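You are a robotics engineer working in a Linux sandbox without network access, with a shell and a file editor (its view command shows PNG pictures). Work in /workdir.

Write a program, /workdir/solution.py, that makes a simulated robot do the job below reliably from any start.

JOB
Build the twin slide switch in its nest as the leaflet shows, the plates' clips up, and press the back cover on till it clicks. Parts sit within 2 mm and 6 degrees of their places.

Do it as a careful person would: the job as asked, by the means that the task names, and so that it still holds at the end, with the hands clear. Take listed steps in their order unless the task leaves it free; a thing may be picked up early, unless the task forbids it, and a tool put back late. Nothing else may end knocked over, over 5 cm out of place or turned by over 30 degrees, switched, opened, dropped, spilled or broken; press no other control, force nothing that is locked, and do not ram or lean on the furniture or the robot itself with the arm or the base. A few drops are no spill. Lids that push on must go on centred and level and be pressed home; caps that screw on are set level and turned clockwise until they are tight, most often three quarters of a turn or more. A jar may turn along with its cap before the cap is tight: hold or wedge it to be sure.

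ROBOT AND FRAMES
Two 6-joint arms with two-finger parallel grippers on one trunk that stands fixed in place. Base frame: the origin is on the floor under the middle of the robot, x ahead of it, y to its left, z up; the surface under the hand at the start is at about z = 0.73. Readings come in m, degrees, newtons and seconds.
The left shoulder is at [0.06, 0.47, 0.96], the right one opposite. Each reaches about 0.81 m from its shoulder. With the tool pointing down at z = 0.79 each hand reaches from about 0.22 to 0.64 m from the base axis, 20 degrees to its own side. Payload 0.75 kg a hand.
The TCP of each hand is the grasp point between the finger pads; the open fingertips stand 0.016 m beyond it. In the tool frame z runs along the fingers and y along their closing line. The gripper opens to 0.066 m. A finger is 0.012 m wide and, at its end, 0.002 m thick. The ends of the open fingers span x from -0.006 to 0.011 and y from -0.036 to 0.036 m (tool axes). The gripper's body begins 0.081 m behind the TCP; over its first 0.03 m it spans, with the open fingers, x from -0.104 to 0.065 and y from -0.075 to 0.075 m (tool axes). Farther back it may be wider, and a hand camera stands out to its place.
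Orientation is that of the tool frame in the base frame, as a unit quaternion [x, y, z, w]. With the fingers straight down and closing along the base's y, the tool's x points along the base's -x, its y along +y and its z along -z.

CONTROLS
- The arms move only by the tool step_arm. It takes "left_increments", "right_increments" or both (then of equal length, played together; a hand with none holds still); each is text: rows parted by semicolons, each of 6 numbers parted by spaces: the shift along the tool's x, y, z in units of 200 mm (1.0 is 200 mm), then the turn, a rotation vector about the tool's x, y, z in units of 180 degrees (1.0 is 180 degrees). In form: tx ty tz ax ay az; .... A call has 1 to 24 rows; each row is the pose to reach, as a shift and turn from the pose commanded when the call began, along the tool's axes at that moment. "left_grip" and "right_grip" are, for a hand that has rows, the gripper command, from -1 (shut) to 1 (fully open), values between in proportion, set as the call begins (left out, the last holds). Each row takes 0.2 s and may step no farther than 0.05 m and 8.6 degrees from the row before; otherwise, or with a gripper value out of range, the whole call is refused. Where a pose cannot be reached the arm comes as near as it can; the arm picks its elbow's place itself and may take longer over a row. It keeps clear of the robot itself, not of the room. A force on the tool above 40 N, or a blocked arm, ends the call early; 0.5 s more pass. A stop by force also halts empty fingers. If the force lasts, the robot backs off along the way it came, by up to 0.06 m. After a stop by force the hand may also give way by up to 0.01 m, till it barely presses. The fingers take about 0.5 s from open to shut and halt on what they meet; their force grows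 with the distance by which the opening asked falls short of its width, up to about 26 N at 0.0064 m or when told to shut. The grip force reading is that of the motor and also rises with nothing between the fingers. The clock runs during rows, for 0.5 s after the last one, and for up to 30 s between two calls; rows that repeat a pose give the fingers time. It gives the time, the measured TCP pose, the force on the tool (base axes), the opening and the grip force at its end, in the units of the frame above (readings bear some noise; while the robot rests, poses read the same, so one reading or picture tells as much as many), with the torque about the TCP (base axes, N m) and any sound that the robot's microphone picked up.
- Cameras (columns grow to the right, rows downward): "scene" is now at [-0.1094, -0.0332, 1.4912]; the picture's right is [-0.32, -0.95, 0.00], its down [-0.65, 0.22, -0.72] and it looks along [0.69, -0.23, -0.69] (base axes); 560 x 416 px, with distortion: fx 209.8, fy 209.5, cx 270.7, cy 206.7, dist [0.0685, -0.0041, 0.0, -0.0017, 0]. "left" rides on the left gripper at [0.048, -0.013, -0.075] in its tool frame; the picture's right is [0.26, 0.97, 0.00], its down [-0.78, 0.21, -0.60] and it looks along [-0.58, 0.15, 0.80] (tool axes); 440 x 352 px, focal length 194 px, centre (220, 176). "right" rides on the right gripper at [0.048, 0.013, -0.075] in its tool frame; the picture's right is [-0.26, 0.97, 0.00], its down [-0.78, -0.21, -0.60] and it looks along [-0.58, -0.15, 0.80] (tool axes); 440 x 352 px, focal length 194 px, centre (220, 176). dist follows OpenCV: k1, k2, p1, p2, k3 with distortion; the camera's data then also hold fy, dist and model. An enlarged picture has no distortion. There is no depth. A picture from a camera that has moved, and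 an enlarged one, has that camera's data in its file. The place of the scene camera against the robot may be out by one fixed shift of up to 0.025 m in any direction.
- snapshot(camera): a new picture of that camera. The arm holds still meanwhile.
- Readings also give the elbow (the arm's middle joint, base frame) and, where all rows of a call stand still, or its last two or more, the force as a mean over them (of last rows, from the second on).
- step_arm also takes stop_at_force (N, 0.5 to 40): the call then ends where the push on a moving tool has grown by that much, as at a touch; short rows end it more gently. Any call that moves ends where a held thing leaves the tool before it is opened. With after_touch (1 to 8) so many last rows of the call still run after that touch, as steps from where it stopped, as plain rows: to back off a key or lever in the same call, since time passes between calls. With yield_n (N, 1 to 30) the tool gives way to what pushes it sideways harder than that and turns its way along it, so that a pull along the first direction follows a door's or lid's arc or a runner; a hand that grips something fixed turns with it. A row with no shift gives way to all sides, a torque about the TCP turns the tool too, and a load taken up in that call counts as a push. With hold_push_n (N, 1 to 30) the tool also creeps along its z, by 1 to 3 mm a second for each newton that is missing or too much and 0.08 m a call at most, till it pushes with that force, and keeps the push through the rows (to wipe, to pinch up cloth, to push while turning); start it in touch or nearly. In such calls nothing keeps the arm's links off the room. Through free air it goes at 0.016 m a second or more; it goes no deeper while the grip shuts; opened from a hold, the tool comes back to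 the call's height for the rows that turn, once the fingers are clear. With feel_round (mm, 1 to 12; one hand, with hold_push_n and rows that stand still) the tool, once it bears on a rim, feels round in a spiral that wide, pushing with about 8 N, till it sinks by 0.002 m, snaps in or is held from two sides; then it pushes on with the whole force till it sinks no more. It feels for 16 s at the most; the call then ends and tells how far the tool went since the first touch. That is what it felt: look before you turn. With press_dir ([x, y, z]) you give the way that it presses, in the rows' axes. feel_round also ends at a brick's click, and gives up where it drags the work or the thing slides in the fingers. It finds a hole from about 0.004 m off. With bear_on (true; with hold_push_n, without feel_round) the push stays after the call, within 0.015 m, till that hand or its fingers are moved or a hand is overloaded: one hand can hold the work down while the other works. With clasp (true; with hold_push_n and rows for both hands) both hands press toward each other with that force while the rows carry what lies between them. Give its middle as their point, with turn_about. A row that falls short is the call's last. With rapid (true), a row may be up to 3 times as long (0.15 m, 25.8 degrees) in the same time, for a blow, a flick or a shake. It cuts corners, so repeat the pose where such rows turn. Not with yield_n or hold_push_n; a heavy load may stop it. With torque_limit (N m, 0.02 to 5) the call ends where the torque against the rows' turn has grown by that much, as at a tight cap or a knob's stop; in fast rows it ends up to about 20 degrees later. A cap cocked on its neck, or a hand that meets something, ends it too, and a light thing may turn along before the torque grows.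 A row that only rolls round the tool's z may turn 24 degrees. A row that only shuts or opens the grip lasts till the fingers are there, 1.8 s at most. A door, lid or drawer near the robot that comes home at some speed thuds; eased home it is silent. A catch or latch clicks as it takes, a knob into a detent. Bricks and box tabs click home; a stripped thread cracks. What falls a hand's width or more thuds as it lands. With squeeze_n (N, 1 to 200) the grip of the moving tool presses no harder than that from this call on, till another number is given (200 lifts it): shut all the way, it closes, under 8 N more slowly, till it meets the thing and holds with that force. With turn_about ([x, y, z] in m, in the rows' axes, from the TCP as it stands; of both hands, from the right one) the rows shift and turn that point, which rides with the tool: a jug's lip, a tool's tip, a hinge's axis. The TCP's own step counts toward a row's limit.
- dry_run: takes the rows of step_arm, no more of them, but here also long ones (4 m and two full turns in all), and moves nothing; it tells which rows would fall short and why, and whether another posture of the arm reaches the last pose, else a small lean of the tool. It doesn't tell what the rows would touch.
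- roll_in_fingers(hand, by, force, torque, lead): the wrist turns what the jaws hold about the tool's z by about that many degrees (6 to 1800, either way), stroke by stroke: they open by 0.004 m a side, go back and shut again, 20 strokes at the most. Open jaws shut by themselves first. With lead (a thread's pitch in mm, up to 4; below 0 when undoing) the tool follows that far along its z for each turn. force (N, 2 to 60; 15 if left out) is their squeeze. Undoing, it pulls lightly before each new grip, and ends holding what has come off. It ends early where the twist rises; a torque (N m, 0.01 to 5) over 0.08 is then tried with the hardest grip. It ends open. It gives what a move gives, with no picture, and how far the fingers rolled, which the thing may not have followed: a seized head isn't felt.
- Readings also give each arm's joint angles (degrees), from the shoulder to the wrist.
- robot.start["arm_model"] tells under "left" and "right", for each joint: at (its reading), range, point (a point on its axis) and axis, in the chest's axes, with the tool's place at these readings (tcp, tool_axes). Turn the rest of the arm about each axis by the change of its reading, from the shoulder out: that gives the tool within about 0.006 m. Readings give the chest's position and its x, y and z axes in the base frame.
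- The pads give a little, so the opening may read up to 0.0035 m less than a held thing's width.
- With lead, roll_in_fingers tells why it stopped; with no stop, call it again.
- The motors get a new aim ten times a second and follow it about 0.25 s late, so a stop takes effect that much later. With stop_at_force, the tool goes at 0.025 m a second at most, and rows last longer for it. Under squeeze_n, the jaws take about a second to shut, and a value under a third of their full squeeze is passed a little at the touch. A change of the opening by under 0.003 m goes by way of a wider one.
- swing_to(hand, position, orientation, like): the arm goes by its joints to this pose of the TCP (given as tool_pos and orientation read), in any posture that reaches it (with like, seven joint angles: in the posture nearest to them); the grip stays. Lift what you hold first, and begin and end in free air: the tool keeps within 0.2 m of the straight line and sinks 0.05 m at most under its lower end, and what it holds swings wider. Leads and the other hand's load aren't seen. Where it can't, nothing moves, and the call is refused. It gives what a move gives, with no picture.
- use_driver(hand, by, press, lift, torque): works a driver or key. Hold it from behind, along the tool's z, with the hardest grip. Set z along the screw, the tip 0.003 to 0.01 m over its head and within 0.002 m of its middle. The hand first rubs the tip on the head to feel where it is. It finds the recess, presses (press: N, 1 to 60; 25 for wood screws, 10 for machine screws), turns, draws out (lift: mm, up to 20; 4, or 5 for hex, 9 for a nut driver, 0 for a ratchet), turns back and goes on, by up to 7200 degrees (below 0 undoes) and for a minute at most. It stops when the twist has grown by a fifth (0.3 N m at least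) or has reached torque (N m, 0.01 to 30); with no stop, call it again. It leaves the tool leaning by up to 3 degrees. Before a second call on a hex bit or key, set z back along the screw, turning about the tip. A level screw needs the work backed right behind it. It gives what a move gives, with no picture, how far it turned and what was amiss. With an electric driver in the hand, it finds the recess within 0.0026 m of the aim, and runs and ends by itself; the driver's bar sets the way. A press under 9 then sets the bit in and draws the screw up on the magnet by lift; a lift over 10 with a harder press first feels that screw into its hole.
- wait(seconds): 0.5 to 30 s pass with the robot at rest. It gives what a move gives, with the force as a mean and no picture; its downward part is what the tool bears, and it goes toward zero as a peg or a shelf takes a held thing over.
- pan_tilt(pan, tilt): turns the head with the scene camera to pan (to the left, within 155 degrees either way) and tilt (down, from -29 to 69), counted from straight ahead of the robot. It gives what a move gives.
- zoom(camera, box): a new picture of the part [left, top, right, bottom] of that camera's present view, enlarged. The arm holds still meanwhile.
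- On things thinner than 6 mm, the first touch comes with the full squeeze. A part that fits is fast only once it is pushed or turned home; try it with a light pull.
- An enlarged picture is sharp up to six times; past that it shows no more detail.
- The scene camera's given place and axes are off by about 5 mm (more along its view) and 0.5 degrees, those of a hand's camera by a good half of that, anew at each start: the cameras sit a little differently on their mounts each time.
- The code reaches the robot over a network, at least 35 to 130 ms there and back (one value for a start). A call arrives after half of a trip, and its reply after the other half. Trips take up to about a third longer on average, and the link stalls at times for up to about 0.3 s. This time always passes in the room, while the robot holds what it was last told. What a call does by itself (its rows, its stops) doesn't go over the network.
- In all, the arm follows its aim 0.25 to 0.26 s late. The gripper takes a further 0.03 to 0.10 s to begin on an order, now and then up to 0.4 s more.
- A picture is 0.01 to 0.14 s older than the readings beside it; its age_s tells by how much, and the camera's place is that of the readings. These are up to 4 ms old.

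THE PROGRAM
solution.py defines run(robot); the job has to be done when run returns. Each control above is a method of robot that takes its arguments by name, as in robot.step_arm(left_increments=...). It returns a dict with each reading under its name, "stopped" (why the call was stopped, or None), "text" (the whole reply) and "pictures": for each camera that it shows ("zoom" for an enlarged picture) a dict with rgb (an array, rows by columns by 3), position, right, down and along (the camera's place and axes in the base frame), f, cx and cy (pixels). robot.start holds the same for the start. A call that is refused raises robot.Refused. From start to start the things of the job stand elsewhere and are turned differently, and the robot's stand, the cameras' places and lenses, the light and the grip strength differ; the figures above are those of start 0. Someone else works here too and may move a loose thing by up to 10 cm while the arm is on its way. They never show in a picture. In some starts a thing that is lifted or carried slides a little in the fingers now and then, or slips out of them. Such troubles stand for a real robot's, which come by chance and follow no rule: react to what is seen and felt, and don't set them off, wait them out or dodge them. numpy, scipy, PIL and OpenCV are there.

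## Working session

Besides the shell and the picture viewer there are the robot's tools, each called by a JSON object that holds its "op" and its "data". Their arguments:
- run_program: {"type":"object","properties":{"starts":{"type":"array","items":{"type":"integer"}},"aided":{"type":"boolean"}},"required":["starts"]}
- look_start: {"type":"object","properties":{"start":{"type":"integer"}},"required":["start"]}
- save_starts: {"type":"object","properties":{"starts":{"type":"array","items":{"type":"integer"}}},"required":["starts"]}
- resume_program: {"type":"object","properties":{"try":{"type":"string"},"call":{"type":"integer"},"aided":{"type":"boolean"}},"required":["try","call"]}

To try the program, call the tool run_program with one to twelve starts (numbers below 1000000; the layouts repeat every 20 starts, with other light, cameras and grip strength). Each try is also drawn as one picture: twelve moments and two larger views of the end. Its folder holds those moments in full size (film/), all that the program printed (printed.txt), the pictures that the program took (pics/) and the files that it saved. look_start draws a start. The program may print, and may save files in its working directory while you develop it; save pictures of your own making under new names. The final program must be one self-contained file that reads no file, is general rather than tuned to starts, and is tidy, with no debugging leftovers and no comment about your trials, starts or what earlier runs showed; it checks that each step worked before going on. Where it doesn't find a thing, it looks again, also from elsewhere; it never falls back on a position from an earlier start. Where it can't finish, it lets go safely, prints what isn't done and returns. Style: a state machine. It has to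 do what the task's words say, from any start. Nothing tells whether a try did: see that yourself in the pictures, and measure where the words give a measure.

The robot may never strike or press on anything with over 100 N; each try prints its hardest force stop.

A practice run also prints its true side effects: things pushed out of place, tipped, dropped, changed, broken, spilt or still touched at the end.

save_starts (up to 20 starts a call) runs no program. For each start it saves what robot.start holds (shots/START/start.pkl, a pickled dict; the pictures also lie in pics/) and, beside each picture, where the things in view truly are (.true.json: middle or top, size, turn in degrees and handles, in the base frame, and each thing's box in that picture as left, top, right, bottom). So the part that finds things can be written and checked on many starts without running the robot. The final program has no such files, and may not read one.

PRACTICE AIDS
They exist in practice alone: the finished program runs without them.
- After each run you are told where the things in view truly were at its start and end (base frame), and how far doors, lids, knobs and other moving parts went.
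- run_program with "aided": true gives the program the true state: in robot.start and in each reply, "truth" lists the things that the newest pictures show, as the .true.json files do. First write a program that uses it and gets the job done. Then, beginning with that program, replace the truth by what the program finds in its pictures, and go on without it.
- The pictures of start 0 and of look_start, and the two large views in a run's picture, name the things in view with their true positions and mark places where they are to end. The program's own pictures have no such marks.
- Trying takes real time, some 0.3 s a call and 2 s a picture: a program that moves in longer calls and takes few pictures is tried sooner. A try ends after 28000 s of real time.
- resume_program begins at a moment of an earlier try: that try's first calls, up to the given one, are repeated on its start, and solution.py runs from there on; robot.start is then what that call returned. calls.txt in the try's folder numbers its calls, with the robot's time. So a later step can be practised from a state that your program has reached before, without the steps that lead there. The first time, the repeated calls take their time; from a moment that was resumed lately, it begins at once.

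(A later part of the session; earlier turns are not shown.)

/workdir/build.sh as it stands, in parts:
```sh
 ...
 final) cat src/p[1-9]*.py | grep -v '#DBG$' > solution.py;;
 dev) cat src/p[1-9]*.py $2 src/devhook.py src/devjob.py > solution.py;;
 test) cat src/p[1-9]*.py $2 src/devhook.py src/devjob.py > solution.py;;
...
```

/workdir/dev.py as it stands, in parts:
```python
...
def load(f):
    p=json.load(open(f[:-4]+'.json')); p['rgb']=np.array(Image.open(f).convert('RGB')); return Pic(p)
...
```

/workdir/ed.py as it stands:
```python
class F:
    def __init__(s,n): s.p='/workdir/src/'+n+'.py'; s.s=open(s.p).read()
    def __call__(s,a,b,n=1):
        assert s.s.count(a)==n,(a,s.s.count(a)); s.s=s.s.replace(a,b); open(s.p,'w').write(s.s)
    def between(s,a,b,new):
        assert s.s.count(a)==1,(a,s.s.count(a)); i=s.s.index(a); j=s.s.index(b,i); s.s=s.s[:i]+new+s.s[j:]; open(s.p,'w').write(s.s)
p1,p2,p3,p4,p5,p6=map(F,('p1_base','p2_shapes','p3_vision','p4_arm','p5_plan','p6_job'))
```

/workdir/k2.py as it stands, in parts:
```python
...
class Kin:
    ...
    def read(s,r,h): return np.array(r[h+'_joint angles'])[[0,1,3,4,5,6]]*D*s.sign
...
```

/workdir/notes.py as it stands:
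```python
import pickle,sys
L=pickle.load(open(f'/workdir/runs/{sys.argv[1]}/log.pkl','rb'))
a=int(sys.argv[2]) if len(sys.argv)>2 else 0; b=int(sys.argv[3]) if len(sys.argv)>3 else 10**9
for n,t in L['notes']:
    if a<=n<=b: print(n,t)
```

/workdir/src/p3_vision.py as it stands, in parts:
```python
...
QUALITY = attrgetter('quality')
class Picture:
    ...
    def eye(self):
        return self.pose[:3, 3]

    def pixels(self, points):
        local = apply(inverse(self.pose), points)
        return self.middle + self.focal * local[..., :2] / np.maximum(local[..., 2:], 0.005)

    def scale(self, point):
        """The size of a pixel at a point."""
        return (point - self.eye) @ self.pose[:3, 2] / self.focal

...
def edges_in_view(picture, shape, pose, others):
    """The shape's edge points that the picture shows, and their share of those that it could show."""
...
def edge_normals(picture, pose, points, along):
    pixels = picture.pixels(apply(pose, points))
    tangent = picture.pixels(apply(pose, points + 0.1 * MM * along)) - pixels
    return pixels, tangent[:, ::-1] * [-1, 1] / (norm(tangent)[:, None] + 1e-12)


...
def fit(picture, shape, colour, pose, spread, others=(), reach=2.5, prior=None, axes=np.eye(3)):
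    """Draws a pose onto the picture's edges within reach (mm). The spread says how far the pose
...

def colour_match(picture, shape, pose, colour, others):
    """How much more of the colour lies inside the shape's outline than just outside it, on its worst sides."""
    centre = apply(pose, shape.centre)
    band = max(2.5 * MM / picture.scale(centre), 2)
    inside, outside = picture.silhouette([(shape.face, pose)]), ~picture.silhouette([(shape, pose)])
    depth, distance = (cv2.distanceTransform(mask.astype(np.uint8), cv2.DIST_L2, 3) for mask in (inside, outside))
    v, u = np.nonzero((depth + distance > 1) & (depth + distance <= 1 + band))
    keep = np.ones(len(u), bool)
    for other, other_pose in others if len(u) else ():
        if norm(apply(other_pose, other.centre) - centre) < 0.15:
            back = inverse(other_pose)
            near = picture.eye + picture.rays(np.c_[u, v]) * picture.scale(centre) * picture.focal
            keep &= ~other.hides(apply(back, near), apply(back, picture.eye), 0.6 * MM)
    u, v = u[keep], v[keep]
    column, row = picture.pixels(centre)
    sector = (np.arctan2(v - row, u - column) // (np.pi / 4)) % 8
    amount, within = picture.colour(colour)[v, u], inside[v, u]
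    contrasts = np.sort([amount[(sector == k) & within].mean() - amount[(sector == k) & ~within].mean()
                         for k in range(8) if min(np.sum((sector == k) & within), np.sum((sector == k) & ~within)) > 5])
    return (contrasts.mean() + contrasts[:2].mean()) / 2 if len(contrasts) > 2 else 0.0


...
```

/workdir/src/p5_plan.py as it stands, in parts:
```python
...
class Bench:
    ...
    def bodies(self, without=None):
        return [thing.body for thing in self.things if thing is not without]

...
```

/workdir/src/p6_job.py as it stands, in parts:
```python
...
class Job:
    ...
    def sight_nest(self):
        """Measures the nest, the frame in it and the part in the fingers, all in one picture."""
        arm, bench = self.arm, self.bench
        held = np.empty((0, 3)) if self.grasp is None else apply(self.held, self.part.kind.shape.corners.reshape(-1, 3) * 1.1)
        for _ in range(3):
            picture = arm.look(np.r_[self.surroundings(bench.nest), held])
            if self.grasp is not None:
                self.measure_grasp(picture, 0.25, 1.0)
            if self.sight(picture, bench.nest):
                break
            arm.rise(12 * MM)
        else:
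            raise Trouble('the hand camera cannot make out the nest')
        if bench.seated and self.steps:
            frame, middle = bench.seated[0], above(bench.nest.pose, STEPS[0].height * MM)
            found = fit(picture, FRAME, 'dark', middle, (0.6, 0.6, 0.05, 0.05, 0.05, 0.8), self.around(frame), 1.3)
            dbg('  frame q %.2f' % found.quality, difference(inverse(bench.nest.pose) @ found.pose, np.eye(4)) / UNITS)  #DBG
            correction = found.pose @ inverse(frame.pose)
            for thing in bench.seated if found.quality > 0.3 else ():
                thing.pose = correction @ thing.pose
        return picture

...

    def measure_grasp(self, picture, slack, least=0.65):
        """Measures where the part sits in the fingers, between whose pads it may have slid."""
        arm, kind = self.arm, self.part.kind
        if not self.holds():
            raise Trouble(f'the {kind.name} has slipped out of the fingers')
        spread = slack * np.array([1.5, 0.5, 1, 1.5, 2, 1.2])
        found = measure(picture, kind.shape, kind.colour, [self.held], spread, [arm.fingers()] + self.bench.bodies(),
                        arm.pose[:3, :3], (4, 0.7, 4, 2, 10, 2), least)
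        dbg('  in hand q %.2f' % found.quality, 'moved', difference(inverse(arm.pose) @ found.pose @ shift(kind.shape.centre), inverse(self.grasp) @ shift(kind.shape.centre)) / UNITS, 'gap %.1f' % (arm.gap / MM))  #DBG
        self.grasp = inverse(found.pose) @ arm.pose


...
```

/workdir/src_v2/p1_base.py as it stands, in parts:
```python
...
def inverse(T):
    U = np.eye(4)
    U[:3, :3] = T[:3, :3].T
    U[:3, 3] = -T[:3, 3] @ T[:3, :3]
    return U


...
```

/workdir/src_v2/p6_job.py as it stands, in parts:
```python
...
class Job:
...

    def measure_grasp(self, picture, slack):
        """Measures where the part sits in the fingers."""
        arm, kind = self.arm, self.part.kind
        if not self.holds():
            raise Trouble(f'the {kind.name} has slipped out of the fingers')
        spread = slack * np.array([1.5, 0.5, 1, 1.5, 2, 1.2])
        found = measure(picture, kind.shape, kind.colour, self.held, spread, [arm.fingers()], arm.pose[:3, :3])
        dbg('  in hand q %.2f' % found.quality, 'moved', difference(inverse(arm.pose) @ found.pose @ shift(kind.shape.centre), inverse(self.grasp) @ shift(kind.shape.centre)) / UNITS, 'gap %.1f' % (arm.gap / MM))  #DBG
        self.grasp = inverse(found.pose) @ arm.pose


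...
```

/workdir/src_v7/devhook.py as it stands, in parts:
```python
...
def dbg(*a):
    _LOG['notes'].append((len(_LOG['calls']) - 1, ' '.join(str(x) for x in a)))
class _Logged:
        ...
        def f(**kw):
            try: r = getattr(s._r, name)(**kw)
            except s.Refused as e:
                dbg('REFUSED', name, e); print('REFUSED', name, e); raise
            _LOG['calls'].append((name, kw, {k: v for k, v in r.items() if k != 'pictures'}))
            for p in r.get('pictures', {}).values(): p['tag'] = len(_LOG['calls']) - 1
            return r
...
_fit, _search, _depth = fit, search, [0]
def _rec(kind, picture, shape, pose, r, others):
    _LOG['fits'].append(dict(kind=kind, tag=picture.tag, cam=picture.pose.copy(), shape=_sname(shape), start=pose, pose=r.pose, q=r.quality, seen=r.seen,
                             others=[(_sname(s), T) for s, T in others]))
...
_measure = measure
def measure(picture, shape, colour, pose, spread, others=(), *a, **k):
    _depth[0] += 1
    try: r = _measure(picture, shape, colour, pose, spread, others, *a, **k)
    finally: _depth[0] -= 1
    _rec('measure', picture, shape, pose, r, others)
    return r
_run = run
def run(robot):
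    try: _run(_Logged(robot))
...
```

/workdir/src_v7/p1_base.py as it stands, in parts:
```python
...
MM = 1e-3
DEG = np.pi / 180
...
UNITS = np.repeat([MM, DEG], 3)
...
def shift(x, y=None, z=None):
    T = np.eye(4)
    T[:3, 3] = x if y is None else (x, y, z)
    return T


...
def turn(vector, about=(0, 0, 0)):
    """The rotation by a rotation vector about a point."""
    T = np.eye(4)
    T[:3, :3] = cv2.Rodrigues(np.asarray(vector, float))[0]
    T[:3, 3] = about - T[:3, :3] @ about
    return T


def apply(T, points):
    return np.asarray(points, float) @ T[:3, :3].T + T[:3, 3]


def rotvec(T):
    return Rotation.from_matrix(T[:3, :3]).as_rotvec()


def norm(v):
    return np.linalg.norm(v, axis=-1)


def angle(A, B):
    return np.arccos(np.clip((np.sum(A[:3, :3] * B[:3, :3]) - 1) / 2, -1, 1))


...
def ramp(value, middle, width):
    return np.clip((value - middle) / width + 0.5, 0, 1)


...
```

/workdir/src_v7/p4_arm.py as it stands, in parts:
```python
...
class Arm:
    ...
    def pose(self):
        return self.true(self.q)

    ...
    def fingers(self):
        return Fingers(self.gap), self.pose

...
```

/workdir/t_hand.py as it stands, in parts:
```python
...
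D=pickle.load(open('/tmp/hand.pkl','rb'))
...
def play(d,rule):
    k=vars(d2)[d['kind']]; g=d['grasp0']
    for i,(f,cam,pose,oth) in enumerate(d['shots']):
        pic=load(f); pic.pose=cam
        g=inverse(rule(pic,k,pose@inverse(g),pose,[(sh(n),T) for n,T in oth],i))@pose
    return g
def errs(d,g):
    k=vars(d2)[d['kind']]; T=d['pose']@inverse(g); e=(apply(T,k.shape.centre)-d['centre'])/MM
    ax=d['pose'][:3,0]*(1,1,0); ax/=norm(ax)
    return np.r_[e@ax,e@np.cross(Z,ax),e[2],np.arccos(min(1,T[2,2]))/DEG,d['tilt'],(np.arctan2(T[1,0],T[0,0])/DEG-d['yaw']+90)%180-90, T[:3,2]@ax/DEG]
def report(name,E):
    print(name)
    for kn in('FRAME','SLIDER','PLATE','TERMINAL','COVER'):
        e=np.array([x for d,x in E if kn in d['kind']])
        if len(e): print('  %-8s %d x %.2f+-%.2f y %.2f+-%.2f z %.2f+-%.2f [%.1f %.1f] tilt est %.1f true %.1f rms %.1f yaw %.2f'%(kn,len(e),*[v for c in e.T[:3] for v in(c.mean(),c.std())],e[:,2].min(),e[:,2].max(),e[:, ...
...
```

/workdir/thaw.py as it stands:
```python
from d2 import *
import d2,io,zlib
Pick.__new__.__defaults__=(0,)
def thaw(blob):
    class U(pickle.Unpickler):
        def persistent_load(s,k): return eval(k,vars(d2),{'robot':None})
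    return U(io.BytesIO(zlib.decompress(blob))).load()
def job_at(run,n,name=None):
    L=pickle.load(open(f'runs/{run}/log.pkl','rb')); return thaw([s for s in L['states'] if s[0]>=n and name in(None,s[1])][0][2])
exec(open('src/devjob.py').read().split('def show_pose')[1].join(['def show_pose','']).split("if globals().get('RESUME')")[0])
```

```bash
cd /workdir && export OMP_NUM_THREADS=1 OPENBLAS_NUM_THREADS=1; cat > a_.py <<'E'
from t_hand import *
def far(wide):
    def rule(pic,k,held,pose,oth,i):
        ax=pose[:3,:3]; c=apply(held,k.shape.centre)
        starts=[held,shift(4*MM*ax[:,2])@held]+[turn(s*12*DEG*ax[:,1],c)@held for s in(-1,1) if wide[4]>5]
        return max((fit(pic,k.shape,k.colour,s,wide,oth,3.5,held,ax) for s in starts),key=QUALITY).pose
    return rule
wide=eval(sys.argv[1]); E=[]
for d in D:
    d=dict(d,shots=d['shots'][-1:],grasp0=d['grasp']); g=play(d,far(wide)); E.append((d,errs(d,g)))
report(str(wide),E); pickle.dump([(d['id'],d['kind'],e) for d,e in E],open(f'/tmp/far{wide[4]}.pkl','wb'))
E
(python3 a_.py "(4,.7,4,2,10,2)" > /tmp/a.txt &  python3 a_.py "(4,.7,4,1,1,1)" > /tmp/b.txt; wait); cat /tmp/a.txt /tmp/b.txt
```

```text
(4, 0.7, 4, 2, 10, 2)
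  FRAME    40 x -0.21+-0.43 y -1.06+-7.85 z -0.24+-0.44 [-1.3 0.6] tilt est 0.4 true 0.8 rms 0.7 yaw 0.20
  SLIDER   71 x -0.07+-0.72 y 0.08+-0.48 z 0.73+-0.82 [-0.9 3.2] tilt est 1.5 true 0.9 rms 1.5 yaw 0.42
  PLATE    70 x -0.12+-0.66 y 0.04+-0.44 z 0.80+-0.62 [-0.4 3.3] tilt est 1.1 true 0.7 rms 1.3 yaw 0.33
  TERMINAL 64 x -0.00+-0.56 y 0.19+-0.45 z 0.98+-0.67 [-0.5 2.9] tilt est 0.6 true 0.8 rms 0.8 yaw 0.28
  COVER    31 x -0.03+-0.27 y -0.11+-0.43 z 0.41+-0.30 [-0.2 0.9] tilt est 0.3 true 0.5 rms 0.5 yaw 0.27
(4, 0.7, 4, 1, 1, 1)
  FRAME    40 x -0.21+-0.42 y -1.06+-7.85 z -0.23+-0.43 [-1.2 0.6] tilt est 0.2 true 0.8 rms 0.8 yaw 0.19
  SLIDER   71 x 0.01+-0.70 y 0.10+-0.47 z 0.87+-0.83 [-0.8 3.2] tilt est 0.2 true 0.9 rms 1.2 yaw 0.30
  PLATE    70 x -0.05+-0.68 y 0.03+-0.45 z 0.93+-0.82 [-0.3 5.0] tilt est 0.2 true 0.7 rms 1.1 yaw 0.28
  TERMINAL 64 x -0.01+-0.57 y 0.18+-0.45 z 0.99+-0.64 [-0.4 3.0] tilt est 0.2 true 0.8 rms 0.9 yaw 0.25
  COVER    31 x -0.04+-0.27 y -0.12+-0.43 z 0.40+-0.30 [-0.2 0.9] tilt est 0.3 true 0.5 rms 0.5 yaw 0.27
```

```bash
cd /workdir && python3 - <<'E'
import pickle,numpy as np
A=pickle.load(open('/tmp/far10.pkl','rb')); B=pickle.load(open('/tmp/far1.pkl','rb'))
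for (i,k,a),(_,_,b) in zip(A,B):
    if a[3]>2.2 or a[4]>1.5 or abs(b[2]-.9)>1.6 or abs(b[0])>1.5: print(i,k[:7],'free: x%.1f z%.1f pitch %.1f | held: x%.1f z%.1f | true tilt %d'%(a[0],a[2],a[6],b[0],b[2],a[4]))
E
```

```text
30_1040@697 A_TERMI free: x-0.4 z2.1 pitch -0.7 | held: x-0.4 z1.9 | true tilt 2
30_2041@115 RED_SLI free: x-1.4 z1.0 pitch 0.8 | held: x-1.3 z1.0 | true tilt 3
30_2041@406 A_TERMI free: x0.4 z1.0 pitch 0.5 | held: x0.4 z0.9 | true tilt 2
30_3046@406 A_PLATE free: x-0.8 z-0.1 pitch -0.2 | held: x-0.8 z-0.1 | true tilt 4
30_4053@179 GREEN_S free: x0.5 z-0.0 pitch 3.5 | held: x0.8 z0.4 | true tilt 1
30_4053@322 A_PLATE free: x-0.2 z0.4 pitch 3.6 | held: x0.0 z0.5 | true tilt 0
30_5049@61 THE_FRA free: x0.2 z-0.9 pitch 0.3 | held: x0.2 z-0.9 | true tilt 1
30_5049@96 RED_SLI free: x-1.6 z1.8 pitch 0.4 | held: x-1.2 z2.9 | true tilt 1
30_6064@58 THE_FRA free: x-0.7 z-0.9 pitch -0.2 | held: x-0.7 z-0.9 | true tilt 1
30_6064@145 GREEN_S free: x0.4 z-0.1 pitch 2.7 | held: x0.6 z0.0 | true tilt 0
30_6064@223 A_PLATE free: x-0.9 z-0.1 pitch -3.2 | held: x0.2 z0.6 | true tilt 1
30_7055@161 A_PLATE free: x-0.0 z2.8 pitch 0.1 | held: x0.3 z5.0 | true tilt 0
30_8078@93 RED_SLI free: x0.2 z2.0 pitch -1.4 | held: x0.8 z3.0 | true tilt 1
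30_8078@155 GREEN_S free: x-0.7 z0.3 pitch 2.2 | held: x-0.6 z0.6 | true tilt 1
31_11102@59 THE_FRA free: x-0.3 z-1.2 pitch -0.4 | held: x-0.3 z-1.1 | true tilt 1
31_11102@94 RED_SLI free: x-0.4 z3.2 pitch 0.3 | held: x-0.4 z3.2 | true tilt 1
31_11102@165 A_PLATE free: x0.6 z3.3 pitch -2.2 | held: x0.6 z3.3 | true tilt 2
31_12207@159 A_PLATE free: x-0.3 z0.9 pitch -2.3 | held: x-0.2 z1.1 | true tilt 0
31_12207@365 A_TERMI free: x-0.2 z0.8 pitch -0.9 | held: x-0.1 z0.7 | true tilt 2
31_13311@89 RED_SLI free: x-0.3 z-0.9 pitch 1.0 | held: x-0.1 z-0.8 | true tilt 1
31_13311@123 GREEN_S free: x-1.2 z0.6 pitch 3.0 | held: x-0.8 z1.1 | true tilt 1
31_15516@122 RED_SLI free: x0.9 z0.0 pitch 2.6 | held: x1.1 z0.2 | true tilt 1
31_16617@62 THE_FRA free: x-0.1 z-0.7 pitch -0.0 | held: x-0.1 z-0.7 | true tilt 2
31_16617@196 A_PLATE free: x-0.6 z1.8 pitch 2.9 | held: x-0.6 z2.0 | true tilt 1
31_17709@206 RED_SLI free: x-1.2 z0.1 pitch -0.9 | held: x-1.3 z0.0 | true tilt 3
31_17709@270 GREEN_S free: x0.8 z0.8 pitch 3.3 | held: x1.1 z1.2 | true tilt 0
31_18805@179 GREEN_S free: x-0.1 z0.3 pitch 2.2 | held: x0.0 z0.3 | true tilt 1
31_18805@282 A_PLATE free: x-0.6 z0.8 pitch -0.7 | held: x-0.6 z0.7 | true tilt 3
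32_15516@120 RED_SLI free: x1.3 z0.6 pitch -0.7 | held: x1.3 z0.6 | true tilt 2
32_20100@225 A_PLATE free: x-0.2 z0.3 pitch 0.7 | held: x-0.2 z0.3 | true tilt 2
32_22303@121 RED_SLI free: x0.8 z-0.7 pitch -1.3 | held: x0.7 z-0.4 | true tilt 2
32_24513@116 RED_SLI free: x-1.2 z-0.5 pitch 3.3 | held: x-1.0 z-0.3 | true tilt 1
32_24513@246 GREEN_S free: x0.2 z-0.3 pitch 1.3 | held: x0.4 z0.0 | true tilt 2
32_24513@380 A_PLATE free: x-0.8 z0.5 pitch 2.6 | held: x-0.5 z0.9 | true tilt 1
32_25618@328 A_TERMI free: x0.1 z-0.1 pitch -0.3 | held: x0.1 z-0.1 | true tilt 3
32_26719@266 GREEN_S free: x-0.1 z0.2 pitch -3.7 | held: x-0.7 z-0.6 | true tilt 3
33_21201@149 RED_SLI free: x-0.8 z1.0 pitch 0.0 | held: x-0.8 z1.0 | true tilt 2
33_21201@183 GREEN_S free: x0.9 z0.5 pitch 0.4 | held: x1.5 z1.5 | true tilt 0
33_23406@85 THE_FRA free: x0.2 z-1.3 pitch -0.1 | held: x0.2 z-1.2 | true tilt 1
33_23406@151 GREEN_S free: x0.2 z0.1 pitch 3.2 | held: x0.6 z0.6 | true tilt 0
33_23406@282 A_PLATE free: x-1.4 z0.4 pitch -5.7 | held: x-0.2 z1.3 | true tilt 0
33_23406@343 A_TERMI free: x-0.0 z0.1 pitch 0.5 | held: x-0.1 z0.2 | true tilt 2
33_30010@206 GREEN_S free: x-0.6 z0.3 pitch 2.8 | held: x-0.2 z0.8 | true tilt 1
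33_30010@269 A_PLATE free: x0.6 z1.8 pitch 3.4 | held: x1.0 z3.2 | true tilt 1
33_30010@429 A_TERMI free: x0.0 z1.4 pitch -2.4 | held: x0.3 z1.1 | true tilt 1
33_33008@114 RED_SLI free: x-0.0 z0.2 pitch 3.0 | held: x0.3 z0.8 | true tilt 0
33_33008@166 GREEN_S free: x-0.4 z0.6 pitch 2.6 | held: x-0.1 z1.1 | true tilt 1
33_34002@460 A_TERMI free: x-0.5 z1.3 pitch 0.5 | held: x-0.5 z1.4 | true tilt 2
34_40108@130 GREEN_S free: x-0.5 z0.8 pitch 0.7 | held: x-0.3 z0.9 | true tilt 2
34_41216@186 A_PLATE free: x0.6 z-0.1 pitch 1.2 | held: x0.6 z0.1 | true tilt 3
34_42309@136 RED_SLI free: x1.4 z2.6 pitch -3.4 | held: x0.3 z1.1 | true tilt 5
34_42309@198 GREEN_S free: x1.2 z1.0 pitch 2.7 | held: x1.4 z0.9 | true tilt 0
34_42309@261 A_PLATE free: x-1.5 z0.1 pitch -0.6 | held: x-1.6 z0.1 | true tilt 1
34_43413@60 THE_FRA free: x-0.5 z0.3 pitch 0.4 | held: x-0.5 z0.4 | true tilt 2
34_43413@179 GREEN_S free: x0.5 z0.4 pitch 2.4 | held: x0.7 z0.8 | true tilt 1
34_43413@319 A_PLATE free: x1.3 z0.9 pitch 5.0 | held: x2.1 z2.6 | true tilt 4
34_44511@88 RED_SLI free: x-0.1 z0.1 pitch 2.2 | held: x0.2 z0.5 | true tilt 1
34_44511@305 A_TERMI free: x0.7 z2.9 pitch -0.2 | held: x0.7 z3.0 | true tilt 0
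34_45604@59 THE_FRA free: x-0.8 z-0.9 pitch 0.2 | held: x-0.8 z-0.8 | true tilt 0
34_45604@90 RED_SLI free: x0.4 z0.6 pitch -0.7 | held: x0.3 z0.7 | true tilt 4
34_45604@230 A_PLATE free: x0.3 z0.6 pitch 4.1 | held: x0.5 z1.6 | true tilt 4
34_46715@62 THE_FRA free: x-0.5 z-0.5 pitch -1.0 | held: x-0.5 z-0.4 | true tilt 2
34_46715@354 A_TERMI free: x0.2 z0.8 pitch 1.3 | held: x0.1 z0.4 | true tilt 2
```

```bash
cd /workdir && export OMP_NUM_THREADS=1 OPENBLAS_NUM_THREADS=1; cat > a_.py <<'E'
from t_hand import *
def both(picture,shape,colour,pose,spread,others,axes,wide):
    centre=apply(pose,shape.centre)
    near=fit(picture,shape,colour,pose,spread,others,2.0,axes=axes)
    starts=[near.pose,shift(wide[2]*MM*axes[:,2])@pose]+[turn(side*wide[3+k]*DEG*axes[:,k],centre)@pose for k in(1,) for side in(-1.2,1.2)]
    far=max((fit(picture,shape,colour,s,wide,others,3.5,pose,axes) for s in starts),key=QUALITY)
    points,along,weight,_=edges_in_view(picture,shape,near.pose,others); pixels,normals=edge_normals(picture,near.pose,points,along)
    apart=np.sum((picture.pixels(apply(far.pose,points))-pixels)*normals,1)*picture.scale(centre)
    return near,far,np.sqrt(np.sum(weight*apart**2)/max(weight.sum(),1))/MM
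def mk(v):
    def rule(pic,k,held,pose,oth,i):
        slack,least=((1,.65),(.25,1))[i>0]
        near,far,apart=both(pic,k.shape,k.colour,held,slack*np.array([1.5,.5,1,1.5,2,1.2]),oth,pose[:3,:3],(4,.7,4,2,10,2))
        gain=far.quality-near.quality; cf,cn=(apply(f.pose,k.shape.centre) for f in(far,near))
        bias=(cf-pic.eye)/norm(cf-pic.eye)*(.8*MM if k.shape.radius<30*MM else 0)
        if gain>.12 and apart>least and angle(far.pose,near.pose)>4*DEG: return shift(bias)@far.pose
        share={'c':ramp(gain,.15,.2),'d':ramp(gain,.1,.3)}[v]
        return shift(share*(cf+bias-cn))@near.pose
    return rule
E=[(d,errs(d,play(d,mk(sys.argv[1])))) for d in D]
report(sys.argv[1],E)
for d,e in E:
    if abs(e[2])>1.6 or abs(e[3]-e[4])>2.5: print('   ',d['id'],d['kind'],e.round(1),'was %.1f'%errs(d,d['grasp'])[2])
E
(python3 a_.py c > /tmp/a.txt &  python3 a_.py d > /tmp/b.txt; wait); cat /tmp/a.txt /tmp/b.txt
```

```text
c
  FRAME    40 x -0.20+-0.43 y -1.07+-7.85 z -0.15+-0.44 [-1.0 0.8] tilt est 0.4 true 0.8 rms 0.8 yaw 0.16
  SLIDER   71 x -0.17+-0.69 y 0.03+-0.48 z -0.08+-0.66 [-1.5 1.5] tilt est 0.3 true 0.9 rms 0.9 yaw 0.28
  PLATE    70 x -0.31+-0.67 y 0.01+-0.42 z 0.04+-0.59 [-1.3 1.6] tilt est 0.2 true 0.7 rms 1.1 yaw 0.31
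  TERMINAL 64 x -0.14+-0.64 y 0.17+-0.43 z 0.31+-0.54 [-1.0 1.3] tilt est 0.2 true 0.8 rms 0.9 yaw 0.26
  COVER    31 x -0.08+-0.29 y -0.13+-0.44 z 0.34+-0.30 [-0.1 0.8] tilt est 0.3 true 0.5 rms 0.9 yaw 0.28
    30_2041@115 RED_SLIDER [-1.4  0.6  0.2  0.1  3.  -0.2 -0.1] was 0.3
    30_3046@406 A_PLATE [-1.   0.5 -0.6  0.2  4.   0.2 -0.2] was -0.6
    31_17709@206 RED_SLIDER [-1.2  0.4 -1.   0.2  3.  -0.6 -0.1] was 0.6
    31_18805@282 A_PLATE [-0.7 -0.  -0.2  0.2  3.   0.2 -0. ] was -0.2
    32_25618@328 A_TERMINAL [ 0.1  0.2 -0.1  0.2  3.  -0.1 -0.2] was -0.1
    32_25618@385 THE_COVER [-0.1  0.4  0.2  4.2  0.  -0.3 -4.2] was 0.2
    34_41216@186 A_PLATE [ 0.2 -0.4 -1.   0.3  3.   0.9 -0.1] was -1.1
    34_43413@319 A_PLATE [1.2 0.2 0.3 0.3 4.  0.8 0.1] was 0.7
    34_45604@230 A_PLATE [ 0.2  0.2 -0.4  0.1  4.  -0.3  0.1] was 0.5
d
  FRAME    40 x -0.20+-0.43 y -1.07+-7.85 z -0.19+-0.44 [-1.1 0.6] tilt est 0.4 true 0.8 rms 0.8 yaw 0.16
  SLIDER   71 x -0.23+-0.71 y 0.01+-0.49 z -0.19+-0.74 [-1.6 1.7] tilt est 0.3 true 0.9 rms 0.9 yaw 0.28
  PLATE    70 x -0.36+-0.65 y 0.01+-0.41 z -0.07+-0.52 [-1.3 1.1] tilt est 0.2 true 0.7 rms 1.1 yaw 0.31
  TERMINAL 64 x -0.16+-0.65 y 0.16+-0.44 z 0.16+-0.49 [-0.9 1.0] tilt est 0.2 true 0.8 rms 0.9 yaw 0.26
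  COVER    31 x -0.07+-0.28 y -0.12+-0.44 z 0.36+-0.30 [-0.1 0.8] tilt est 0.3 true 0.5 rms 0.9 yaw 0.28
    30_2041@115 RED_SLIDER [-1.4  0.6  0.1  0.1  3.  -0.2 -0.1] was 0.3
    30_3046@406 A_PLATE [-1.2  0.5 -0.7  0.2  4.   0.2 -0.2] was -0.6
    31_11102@94 RED_SLIDER [-0.3 -0.1  1.7  0.2  1.  -0.  -0.1] was -0.5
    31_13311@89 RED_SLIDER [-0.5 -0.1 -1.6  0.1  1.  -0.2 -0. ] was -0.4
    31_17709@206 RED_SLIDER [-1.2  0.4 -1.   0.2  3.  -0.6 -0.1] was 0.6
    31_18805@282 A_PLATE [-0.6  0.  -0.1  0.2  3.   0.2 -0. ] was -0.2
    32_25618@328 A_TERMINAL [ 0.1  0.2 -0.2  0.2  3.  -0.1 -0.2] was -0.1
    32_25618@385 THE_COVER [-0.1  0.4  0.2  4.2  0.  -0.3 -4.2] was 0.2
    32_26719@266 GREEN_SLIDER [-1.   0.2 -1.6  1.8  3.   0.2  1.8] was 0.3
    34_41216@186 A_PLATE [ 0.3 -0.3 -1.   0.3  3.   0.9 -0.1] was -1.1
    34_43413@319 A_PLATE [ 0.7  0.2 -0.4  0.3  4.   0.8  0.1] was 0.7
    34_45604@230 A_PLATE [ 0.1  0.2 -0.6  0.1  4.  -0.3  0.1] was 0.5
```

```bash
cd /workdir && export OMP_NUM_THREADS=1 OPENBLAS_NUM_THREADS=1; python3 notes.py 032_start25618 370 386 | grep -A1 "near" | cut -c1-150; echo; for r in $(cd runs; ls -d 03[0-4]_*); do python3 - $r <<'E'
import pickle,sys,numpy as np
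N=pickle.load(open(f'/workdir/runs/{sys.argv[1]}/log.pkl','rb'))['notes']
for k,(n,t) in enumerate(N):
    if t.startswith('  part '): p=t[7:13]
    if 'in hand' in t:
        s=N[k-1][1]; a=s.split(); v=np.array(s.split('[')[1].split(']')[0].split(),float)
        if np.abs(v[3:]).max()>4 and float(a[3])-float(a[1])>.12: print(sys.argv[1][1:3],sys.argv[1][9:],n,p,a[1],a[3],a[5],v.round(1))
E
done
```

```text
376     near 0.85 far 0.85 apart 0.01 [ 0.01 -0.   -0.02  0.01 -0.01 -0.  ]
376   in hand q 0.85 moved [-0.27  0.06 -0.34 -0.02 -0.33 -0.11] gap 57.5
--
379     near 0.49 far 0.87 apart 1.33 [ 0.1  -0.05  1.45  0.04 -3.87 -0.04]
379   in hand q 0.87 moved [ 0.06 -0.06  1.45  0.05 -3.9  -0.06] gap 57.5
--
385     near 0.87 far 0.87 apart 0.02 [ 0.   -0.   -0.01  0.05  0.06  0.03]
385   in hand q 0.87 moved [ 0.02 -0.    0.01  0.    0.06  0.02] gap 57.5

30 1040 312 switch 0.69 0.92 0.25 [-0.8 -0.1  2.   0.1  6.7 -0.2]
30 4053 147 green  0.74 0.91 0.45 [ 1.2  0.1 -0.9 -0.   9.1  0. ]
31 13311 192 switch 0.73 0.87 0.23 [-0.6  0.3  1.5 -0.   9.7 -0.1]
31 15516 223 switch 0.70 0.89 0.27 [-1.  -0.   1.6 -0.1 -6.2  0.1]
31 18805 108 red sl 0.54 0.67 1.63 [-0.4  0.  -1.  -1.5  4.2  0.8]
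32 23406 141 frame  0.50 0.70 0.95 [-0.1 -0.  -1.2 -0.1  6.2  0.1]
32 23406 147 frame  0.47 0.68 1.45 [-0.3  0.  -1.1 -0.3  9.3 -0. ]
32 23406 154 frame  0.43 0.68 0.87 [-0.3 -0.  -0.2  0.3  5.5 -0.2]
32 24513 141 green  0.56 0.86 0.63 [-0.4 -0.   1.5 -0.2  9.8  0.2]
32 24513 145 green  0.49 0.73 0.65 [ 0.5  0.1 -0.4 -0.1  9.  -0.1]
32 26719 256 green  0.63 0.82 0.79 [-0.9 -0.  -0.8  0.  -5.8 -0.5]
34 40108 260 switch 0.57 0.85 1.12 [-1.3 -0.   0.2 -0.   4.4 -0.3]
34 42309 363 switch 0.46 0.82 2.06 [-1.  -0.4 -4.1 -0.1  5.9  0.2]
34 43413 143 green  0.69 0.91 0.36 [ 0.6  0.   0.1 -0.1  8.8  0.4]
34 43413 147 green  0.71 0.90 0.31 [ 0.7  0.1  0.3 -0.3  8.7  0.1]
```

```bash
cd /workdir && export OMP_NUM_THREADS=1 OPENBLAS_NUM_THREADS=1; cat > a_.py <<'E'
from ed import *
p3.between('def measure(','def colour_match(','''def near_and_far(picture, shape, colour, poses, spread, others, axes=np.eye(3), wide=(4, 4, 4, 10, 10, 10)):
    """Fits a thing close to one of the poses that it should have, and within the wide spread of the first."""
    pose, centre = poses[0], apply(poses[0], shape.centre)
    near = max((fit(picture, shape, colour, start, spread, others, 2.0, axes=axes) for start in poses), key=QUALITY)
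    starts = [near.pose, shift(wide[2] * MM * axes[:, 2]) @ pose]
    starts += [turn(side * wide[3 + k] * DEG * axes[:, k], centre) @ pose for k in (0, 1) for side in (-1.2, 1.2)]
    return near, max((fit(picture, shape, colour, start, wide, others, 3.5, pose, axes) for start in starts), key=QUALITY)


def outdoes(picture, shape, far, near, others, least):
    """Whether one sighting matches clearly better than another, with its edges at the least distance (mm) from those."""
    points, along, weight, _ = edges_in_view(picture, shape, near.pose, others)
    pixels, normals = edge_normals(picture, near.pose, points, along)
    apart = np.sum((picture.pixels(apply(far.pose, points)) - pixels) * normals, 1) * picture.scale(near.pose[:3, 3])
    apart = np.sqrt(np.sum(weight * apart ** 2) / max(weight.sum(), 1))
    dbg('    near %.2f far %.2f apart %.2f' % (near.quality, far.quality, apart / MM), np.r_[apply(far.pose, shape.centre) - apply(near.pose, shape.centre), rotvec(far.pose @ inverse(near.pose))] / UNITS)  #DBG
    return far.quality > near.quality + 0.12 and apart > least * MM


def measure(picture, shape, colour, poses, spread, others, least=0.65):
    """Finds a thing in one of the poses that it should have, unless the picture clearly shows it in another."""
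    near, far = near_and_far(picture, shape, colour, poses, spread, others)
    return far if outdoes(picture, shape, far, near, others, least) else near


def measure_held(picture, shape, colour, pose, slack, others, axes):
    """Finds a thing between the pads of a tool with these axes. The better a free fit matches, the more of its shift
    is believed; its turn only if that shows clearly. Blur makes small things seem a little nearer than they are."""
    near, far = near_and_far(picture, shape, colour, [pose], slack * np.array([1.5, 0.5, 1, 1.5, 2, 1.2]), others, axes,
                             (4, 0.7, 4, 2, 10, 2))
    sight = apply(far.pose, shape.centre) - picture.eye
    slide = picture.eye + sight - apply(near.pose, shape.centre)
    back = sight / norm(sight) * 0.8 * MM * (shape.radius < 30 * MM)
    if outdoes(picture, shape, far, near._replace(pose=shift(slide) @ near.pose), others, 0.6):
        return far._replace(pose=shift(back) @ far.pose)
    return near._replace(pose=shift(ramp(far.quality - near.quality, 0.1, 0.3) * (slide + back)) @ near.pose)


''')
p6("def measure_grasp(self, picture, slack, least=0.65):","def measure_grasp(self, picture, slack):")
p6("self.measure_grasp(picture, 0.25, 1.0)","self.measure_grasp(picture, 0.25)")
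p6.between("        spread = slack * np.array([1.5, 0.5, 1, 1.5, 2, 1.2])","        dbg('  in hand","""        found = measure_held(picture, kind.shape, kind.colour, self.held, slack, [arm.fingers()] + self.bench.bodies(), arm.pose[:3, :3])
""")
s=open('src/devhook.py').read()
s=s.replace("_run = run\n","""_held = measure_held
def measure_held(picture, shape, colour, pose, spread, others=(), *a, **k):
    _depth[0] += 1
    try: r = _held(picture, shape, colour, pose, spread, others, *a, **k)
    finally: _depth[0] -= 1
    _rec('measure', picture, shape, pose, r, others)
    return r
_run = run
""")
open('src/devhook.py','w').write(s)
E
python3 a_.py; cat > a_.py <<'E'
from t_hand import *
notes=[]; d2.dbg=lambda *a: notes.append(a)
def rule(pic,k,held,pose,oth,i): return measure_held(pic,k.shape,k.colour,held,(1,.25)[i>0],oth,pose[:3,:3]).pose
E=[]
for d in D[int(sys.argv[1])::2]:
    notes.clear(); e=errs(d,play(d,rule)); E.append((d,e))
    for t,v in notes:
        a=t.split()
        if float(a[3])-float(a[1])>.12 and float(a[5])>.4: print('     ',d['id'],d['kind'],t,v[3:].round(1),'est %.1f true %d'%(e[3],e[4]))
report('',E)
for d,e in E:
    if abs(e[2])>1.6 or abs(e[3]-e[4])>2.5: print('   ',d['id'],d['kind'],e.round(1),'was %.1f'%errs(d,d['grasp'])[2])
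E
(python3 a_.py 0 > /tmp/a.txt &  python3 a_.py 1 > /tmp/b.txt; wait); cat /tmp/a.txt /tmp/b.txt
```

```text
      30_4053@179 GREEN_SLIDER     near 0.73 far 0.87 apart 0.50 [-0.2  3.4 -0.2] est 0.2 true 1
      30_4053@179 GREEN_SLIDER     near 0.59 far 0.77 apart 0.50 [3.4 0.1 0.1] est 0.2 true 1
      31_17709@270 GREEN_SLIDER     near 0.72 far 0.88 apart 0.48 [-2.7  1.3 -0.5] est 0.2 true 0
      31_17709@270 GREEN_SLIDER     near 0.64 far 0.81 apart 0.53 [3.2 0.1 0.2] est 0.2 true 0
      32_24513@116 RED_SLIDER     near 0.66 far 0.83 apart 0.41 [ 2.9  0.2 -0.2] est 0.2 true 1
      32_24513@116 RED_SLIDER     near 0.64 far 0.83 apart 0.42 [ 3.   0.1 -0.1] est 0.2 true 1
      32_25618@385 THE_COVER     near 0.49 far 0.87 apart 1.09 [-0.1 -3.9  0. ] est 0.3 true 0
      32_26719@266 GREEN_SLIDER     near 0.63 far 0.82 apart 1.00 [2.7 5.1 0.5] est 1.8 true 3
      32_26719@266 GREEN_SLIDER     near 0.33 far 0.74 apart 0.41 [ 2.4  0.3 -0. ] est 1.8 true 3
      33_23406@151 GREEN_SLIDER     near 0.61 far 0.80 apart 0.51 [ 3.2  0.3 -0.5] est 0.2 true 0
      33_33008@114 RED_SLIDER     near 0.62 far 0.77 apart 0.48 [ 3.   0.1 -0.2] est 0.1 true 0
      33_33008@114 RED_SLIDER     near 0.52 far 0.77 apart 0.50 [ 3.1 -0.   0.2] est 0.1 true 0
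      34_40108@269 A_PLATE     near 0.57 far 0.85 apart 0.49 [-4.5 -0.1  0.3] est 4.4 true 0
      34_40108@269 A_PLATE     near 0.65 far 0.79 apart 0.43 [-3.9 -0.1  0.4] est 4.4 true 0
      34_40108@269 A_PLATE     near 0.66 far 0.83 apart 0.51 [-4.6 -0.2  0.2] est 4.4 true 0
      34_42309@136 RED_SLIDER     near 0.40 far 0.76 apart 0.93 [4.  0.2 0.3] est 4.0 true 5
      34_43413@179 GREEN_SLIDER     near 0.72 far 0.85 apart 0.43 [-0.   2.7 -0.5] est 0.2 true 1
      34_43413@319 A_PLATE     near 0.62 far 0.76 apart 0.43 [-5.9 -0.1 -0.1] est 0.3 true 4

  FRAME    26 x -0.17+-0.41 y -1.69+-9.68 z -0.22+-0.46 [-1.1 0.6] tilt est 0.4 true 0.9 rms 0.7 yaw 0.16
  SLIDER   34 x -0.16+-0.63 y -0.12+-0.44 z -0.37+-0.60 [-1.7 0.6] tilt est 0.4 true 0.9 rms 0.7 yaw 0.23
  PLATE    36 x -0.39+-0.68 y 0.02+-0.40 z -0.03+-0.56 [-1.3 1.1] tilt est 0.3 true 0.9 rms 1.5 yaw 0.27
  TERMINAL 32 x -0.13+-0.60 y 0.16+-0.46 z 0.15+-0.51 [-0.9 0.9] tilt est 0.2 true 0.8 rms 0.8 yaw 0.30
  COVER    10 x -0.06+-0.27 y 0.05+-0.45 z 0.31+-0.29 [-0.1 0.8] tilt est 0.2 true 0.5 rms 0.6 yaw 0.28
    30_3046@406 A_PLATE [-1.2  0.5 -0.7  0.2  4.   0.2 -0.2] was -0.6
    31_18805@282 A_PLATE [-0.6  0.  -0.2  0.2  3.   0.2 -0. ] was -0.2
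    32_26719@266 GREEN_SLIDER [-1.1  0.2 -1.7  1.8  3.   0.2  1.8] was 0.3
    34_40108@269 A_PLATE [-0.  -0.3  0.4  4.4  0.  -0.   4.4] was 1.0
    34_43413@319 A_PLATE [ 0.7  0.2 -0.4  0.3  4.   0.8  0.1] was 0.7
    34_45604@230 A_PLATE [ 0.1  0.2 -0.6  0.1  4.  -0.3  0.1] was 0.5
      31_12207@126 GREEN_SLIDER     near 0.23 far 0.77 apart 0.46 [ 2.6  0.1 -0. ] est 0.2 true 0
      31_12207@126 GREEN_SLIDER     near 0.54 far 0.82 apart 0.44 [ 2.5 -0.2 -0.1] est 0.2 true 0
      33_33008@166 GREEN_SLIDER     near 0.72 far 0.87 apart 0.47 [ 3.   0.1 -0.3] est 0.0 true 1
      33_33008@166 GREEN_SLIDER     near 0.58 far 0.77 apart 0.43 [ 2.7 -0.1  0.2] est 0.0 true 1
      34_42309@198 GREEN_SLIDER     near 0.70 far 0.83 apart 0.42 [2.6 0.1 0.2] est 0.2 true 0
      34_44511@137 GREEN_SLIDER     near 0.68 far 0.84 apart 0.45 [-2.4  0.1  0.1] est 0.2 true 0

  FRAME    14 x -0.25+-0.45 y 0.10+-0.38 z -0.13+-0.40 [-0.7 0.6] tilt est 0.4 true 0.6 rms 0.8 yaw 0.16
  SLIDER   37 x -0.30+-0.76 y 0.12+-0.51 z -0.02+-0.81 [-1.4 1.7] tilt est 0.2 true 0.9 rms 1.1 yaw 0.31
  PLATE    34 x -0.32+-0.62 y -0.01+-0.43 z -0.11+-0.48 [-1.0 1.0] tilt est 0.2 true 0.5 rms 0.8 yaw 0.33
  TERMINAL 32 x -0.21+-0.70 y 0.15+-0.42 z 0.17+-0.50 [-0.8 1.0] tilt est 0.2 true 0.9 rms 1.0 yaw 0.21
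  COVER    21 x -0.07+-0.29 y -0.21+-0.40 z 0.39+-0.30 [-0.1 0.8] tilt est 0.2 true 0.4 rms 0.6 yaw 0.27
    30_2041@115 RED_SLIDER [-1.4  0.6  0.1  0.1  3.  -0.2 -0.1] was 0.3
    31_11102@94 RED_SLIDER [-0.3 -0.1  1.7  0.2  1.  -0.  -0.1] was -0.5
    31_17709@206 RED_SLIDER [-1.2  0.4 -1.   0.2  3.  -0.6 -0.1] was 0.6
    32_25618@328 A_TERMINAL [ 0.1  0.2 -0.2  0.2  3.  -0.1 -0.2] was -0.1
    34_41216@186 A_PLATE [ 0.3 -0.3 -1.   0.3  3.   0.9 -0.1] was -1.1
```

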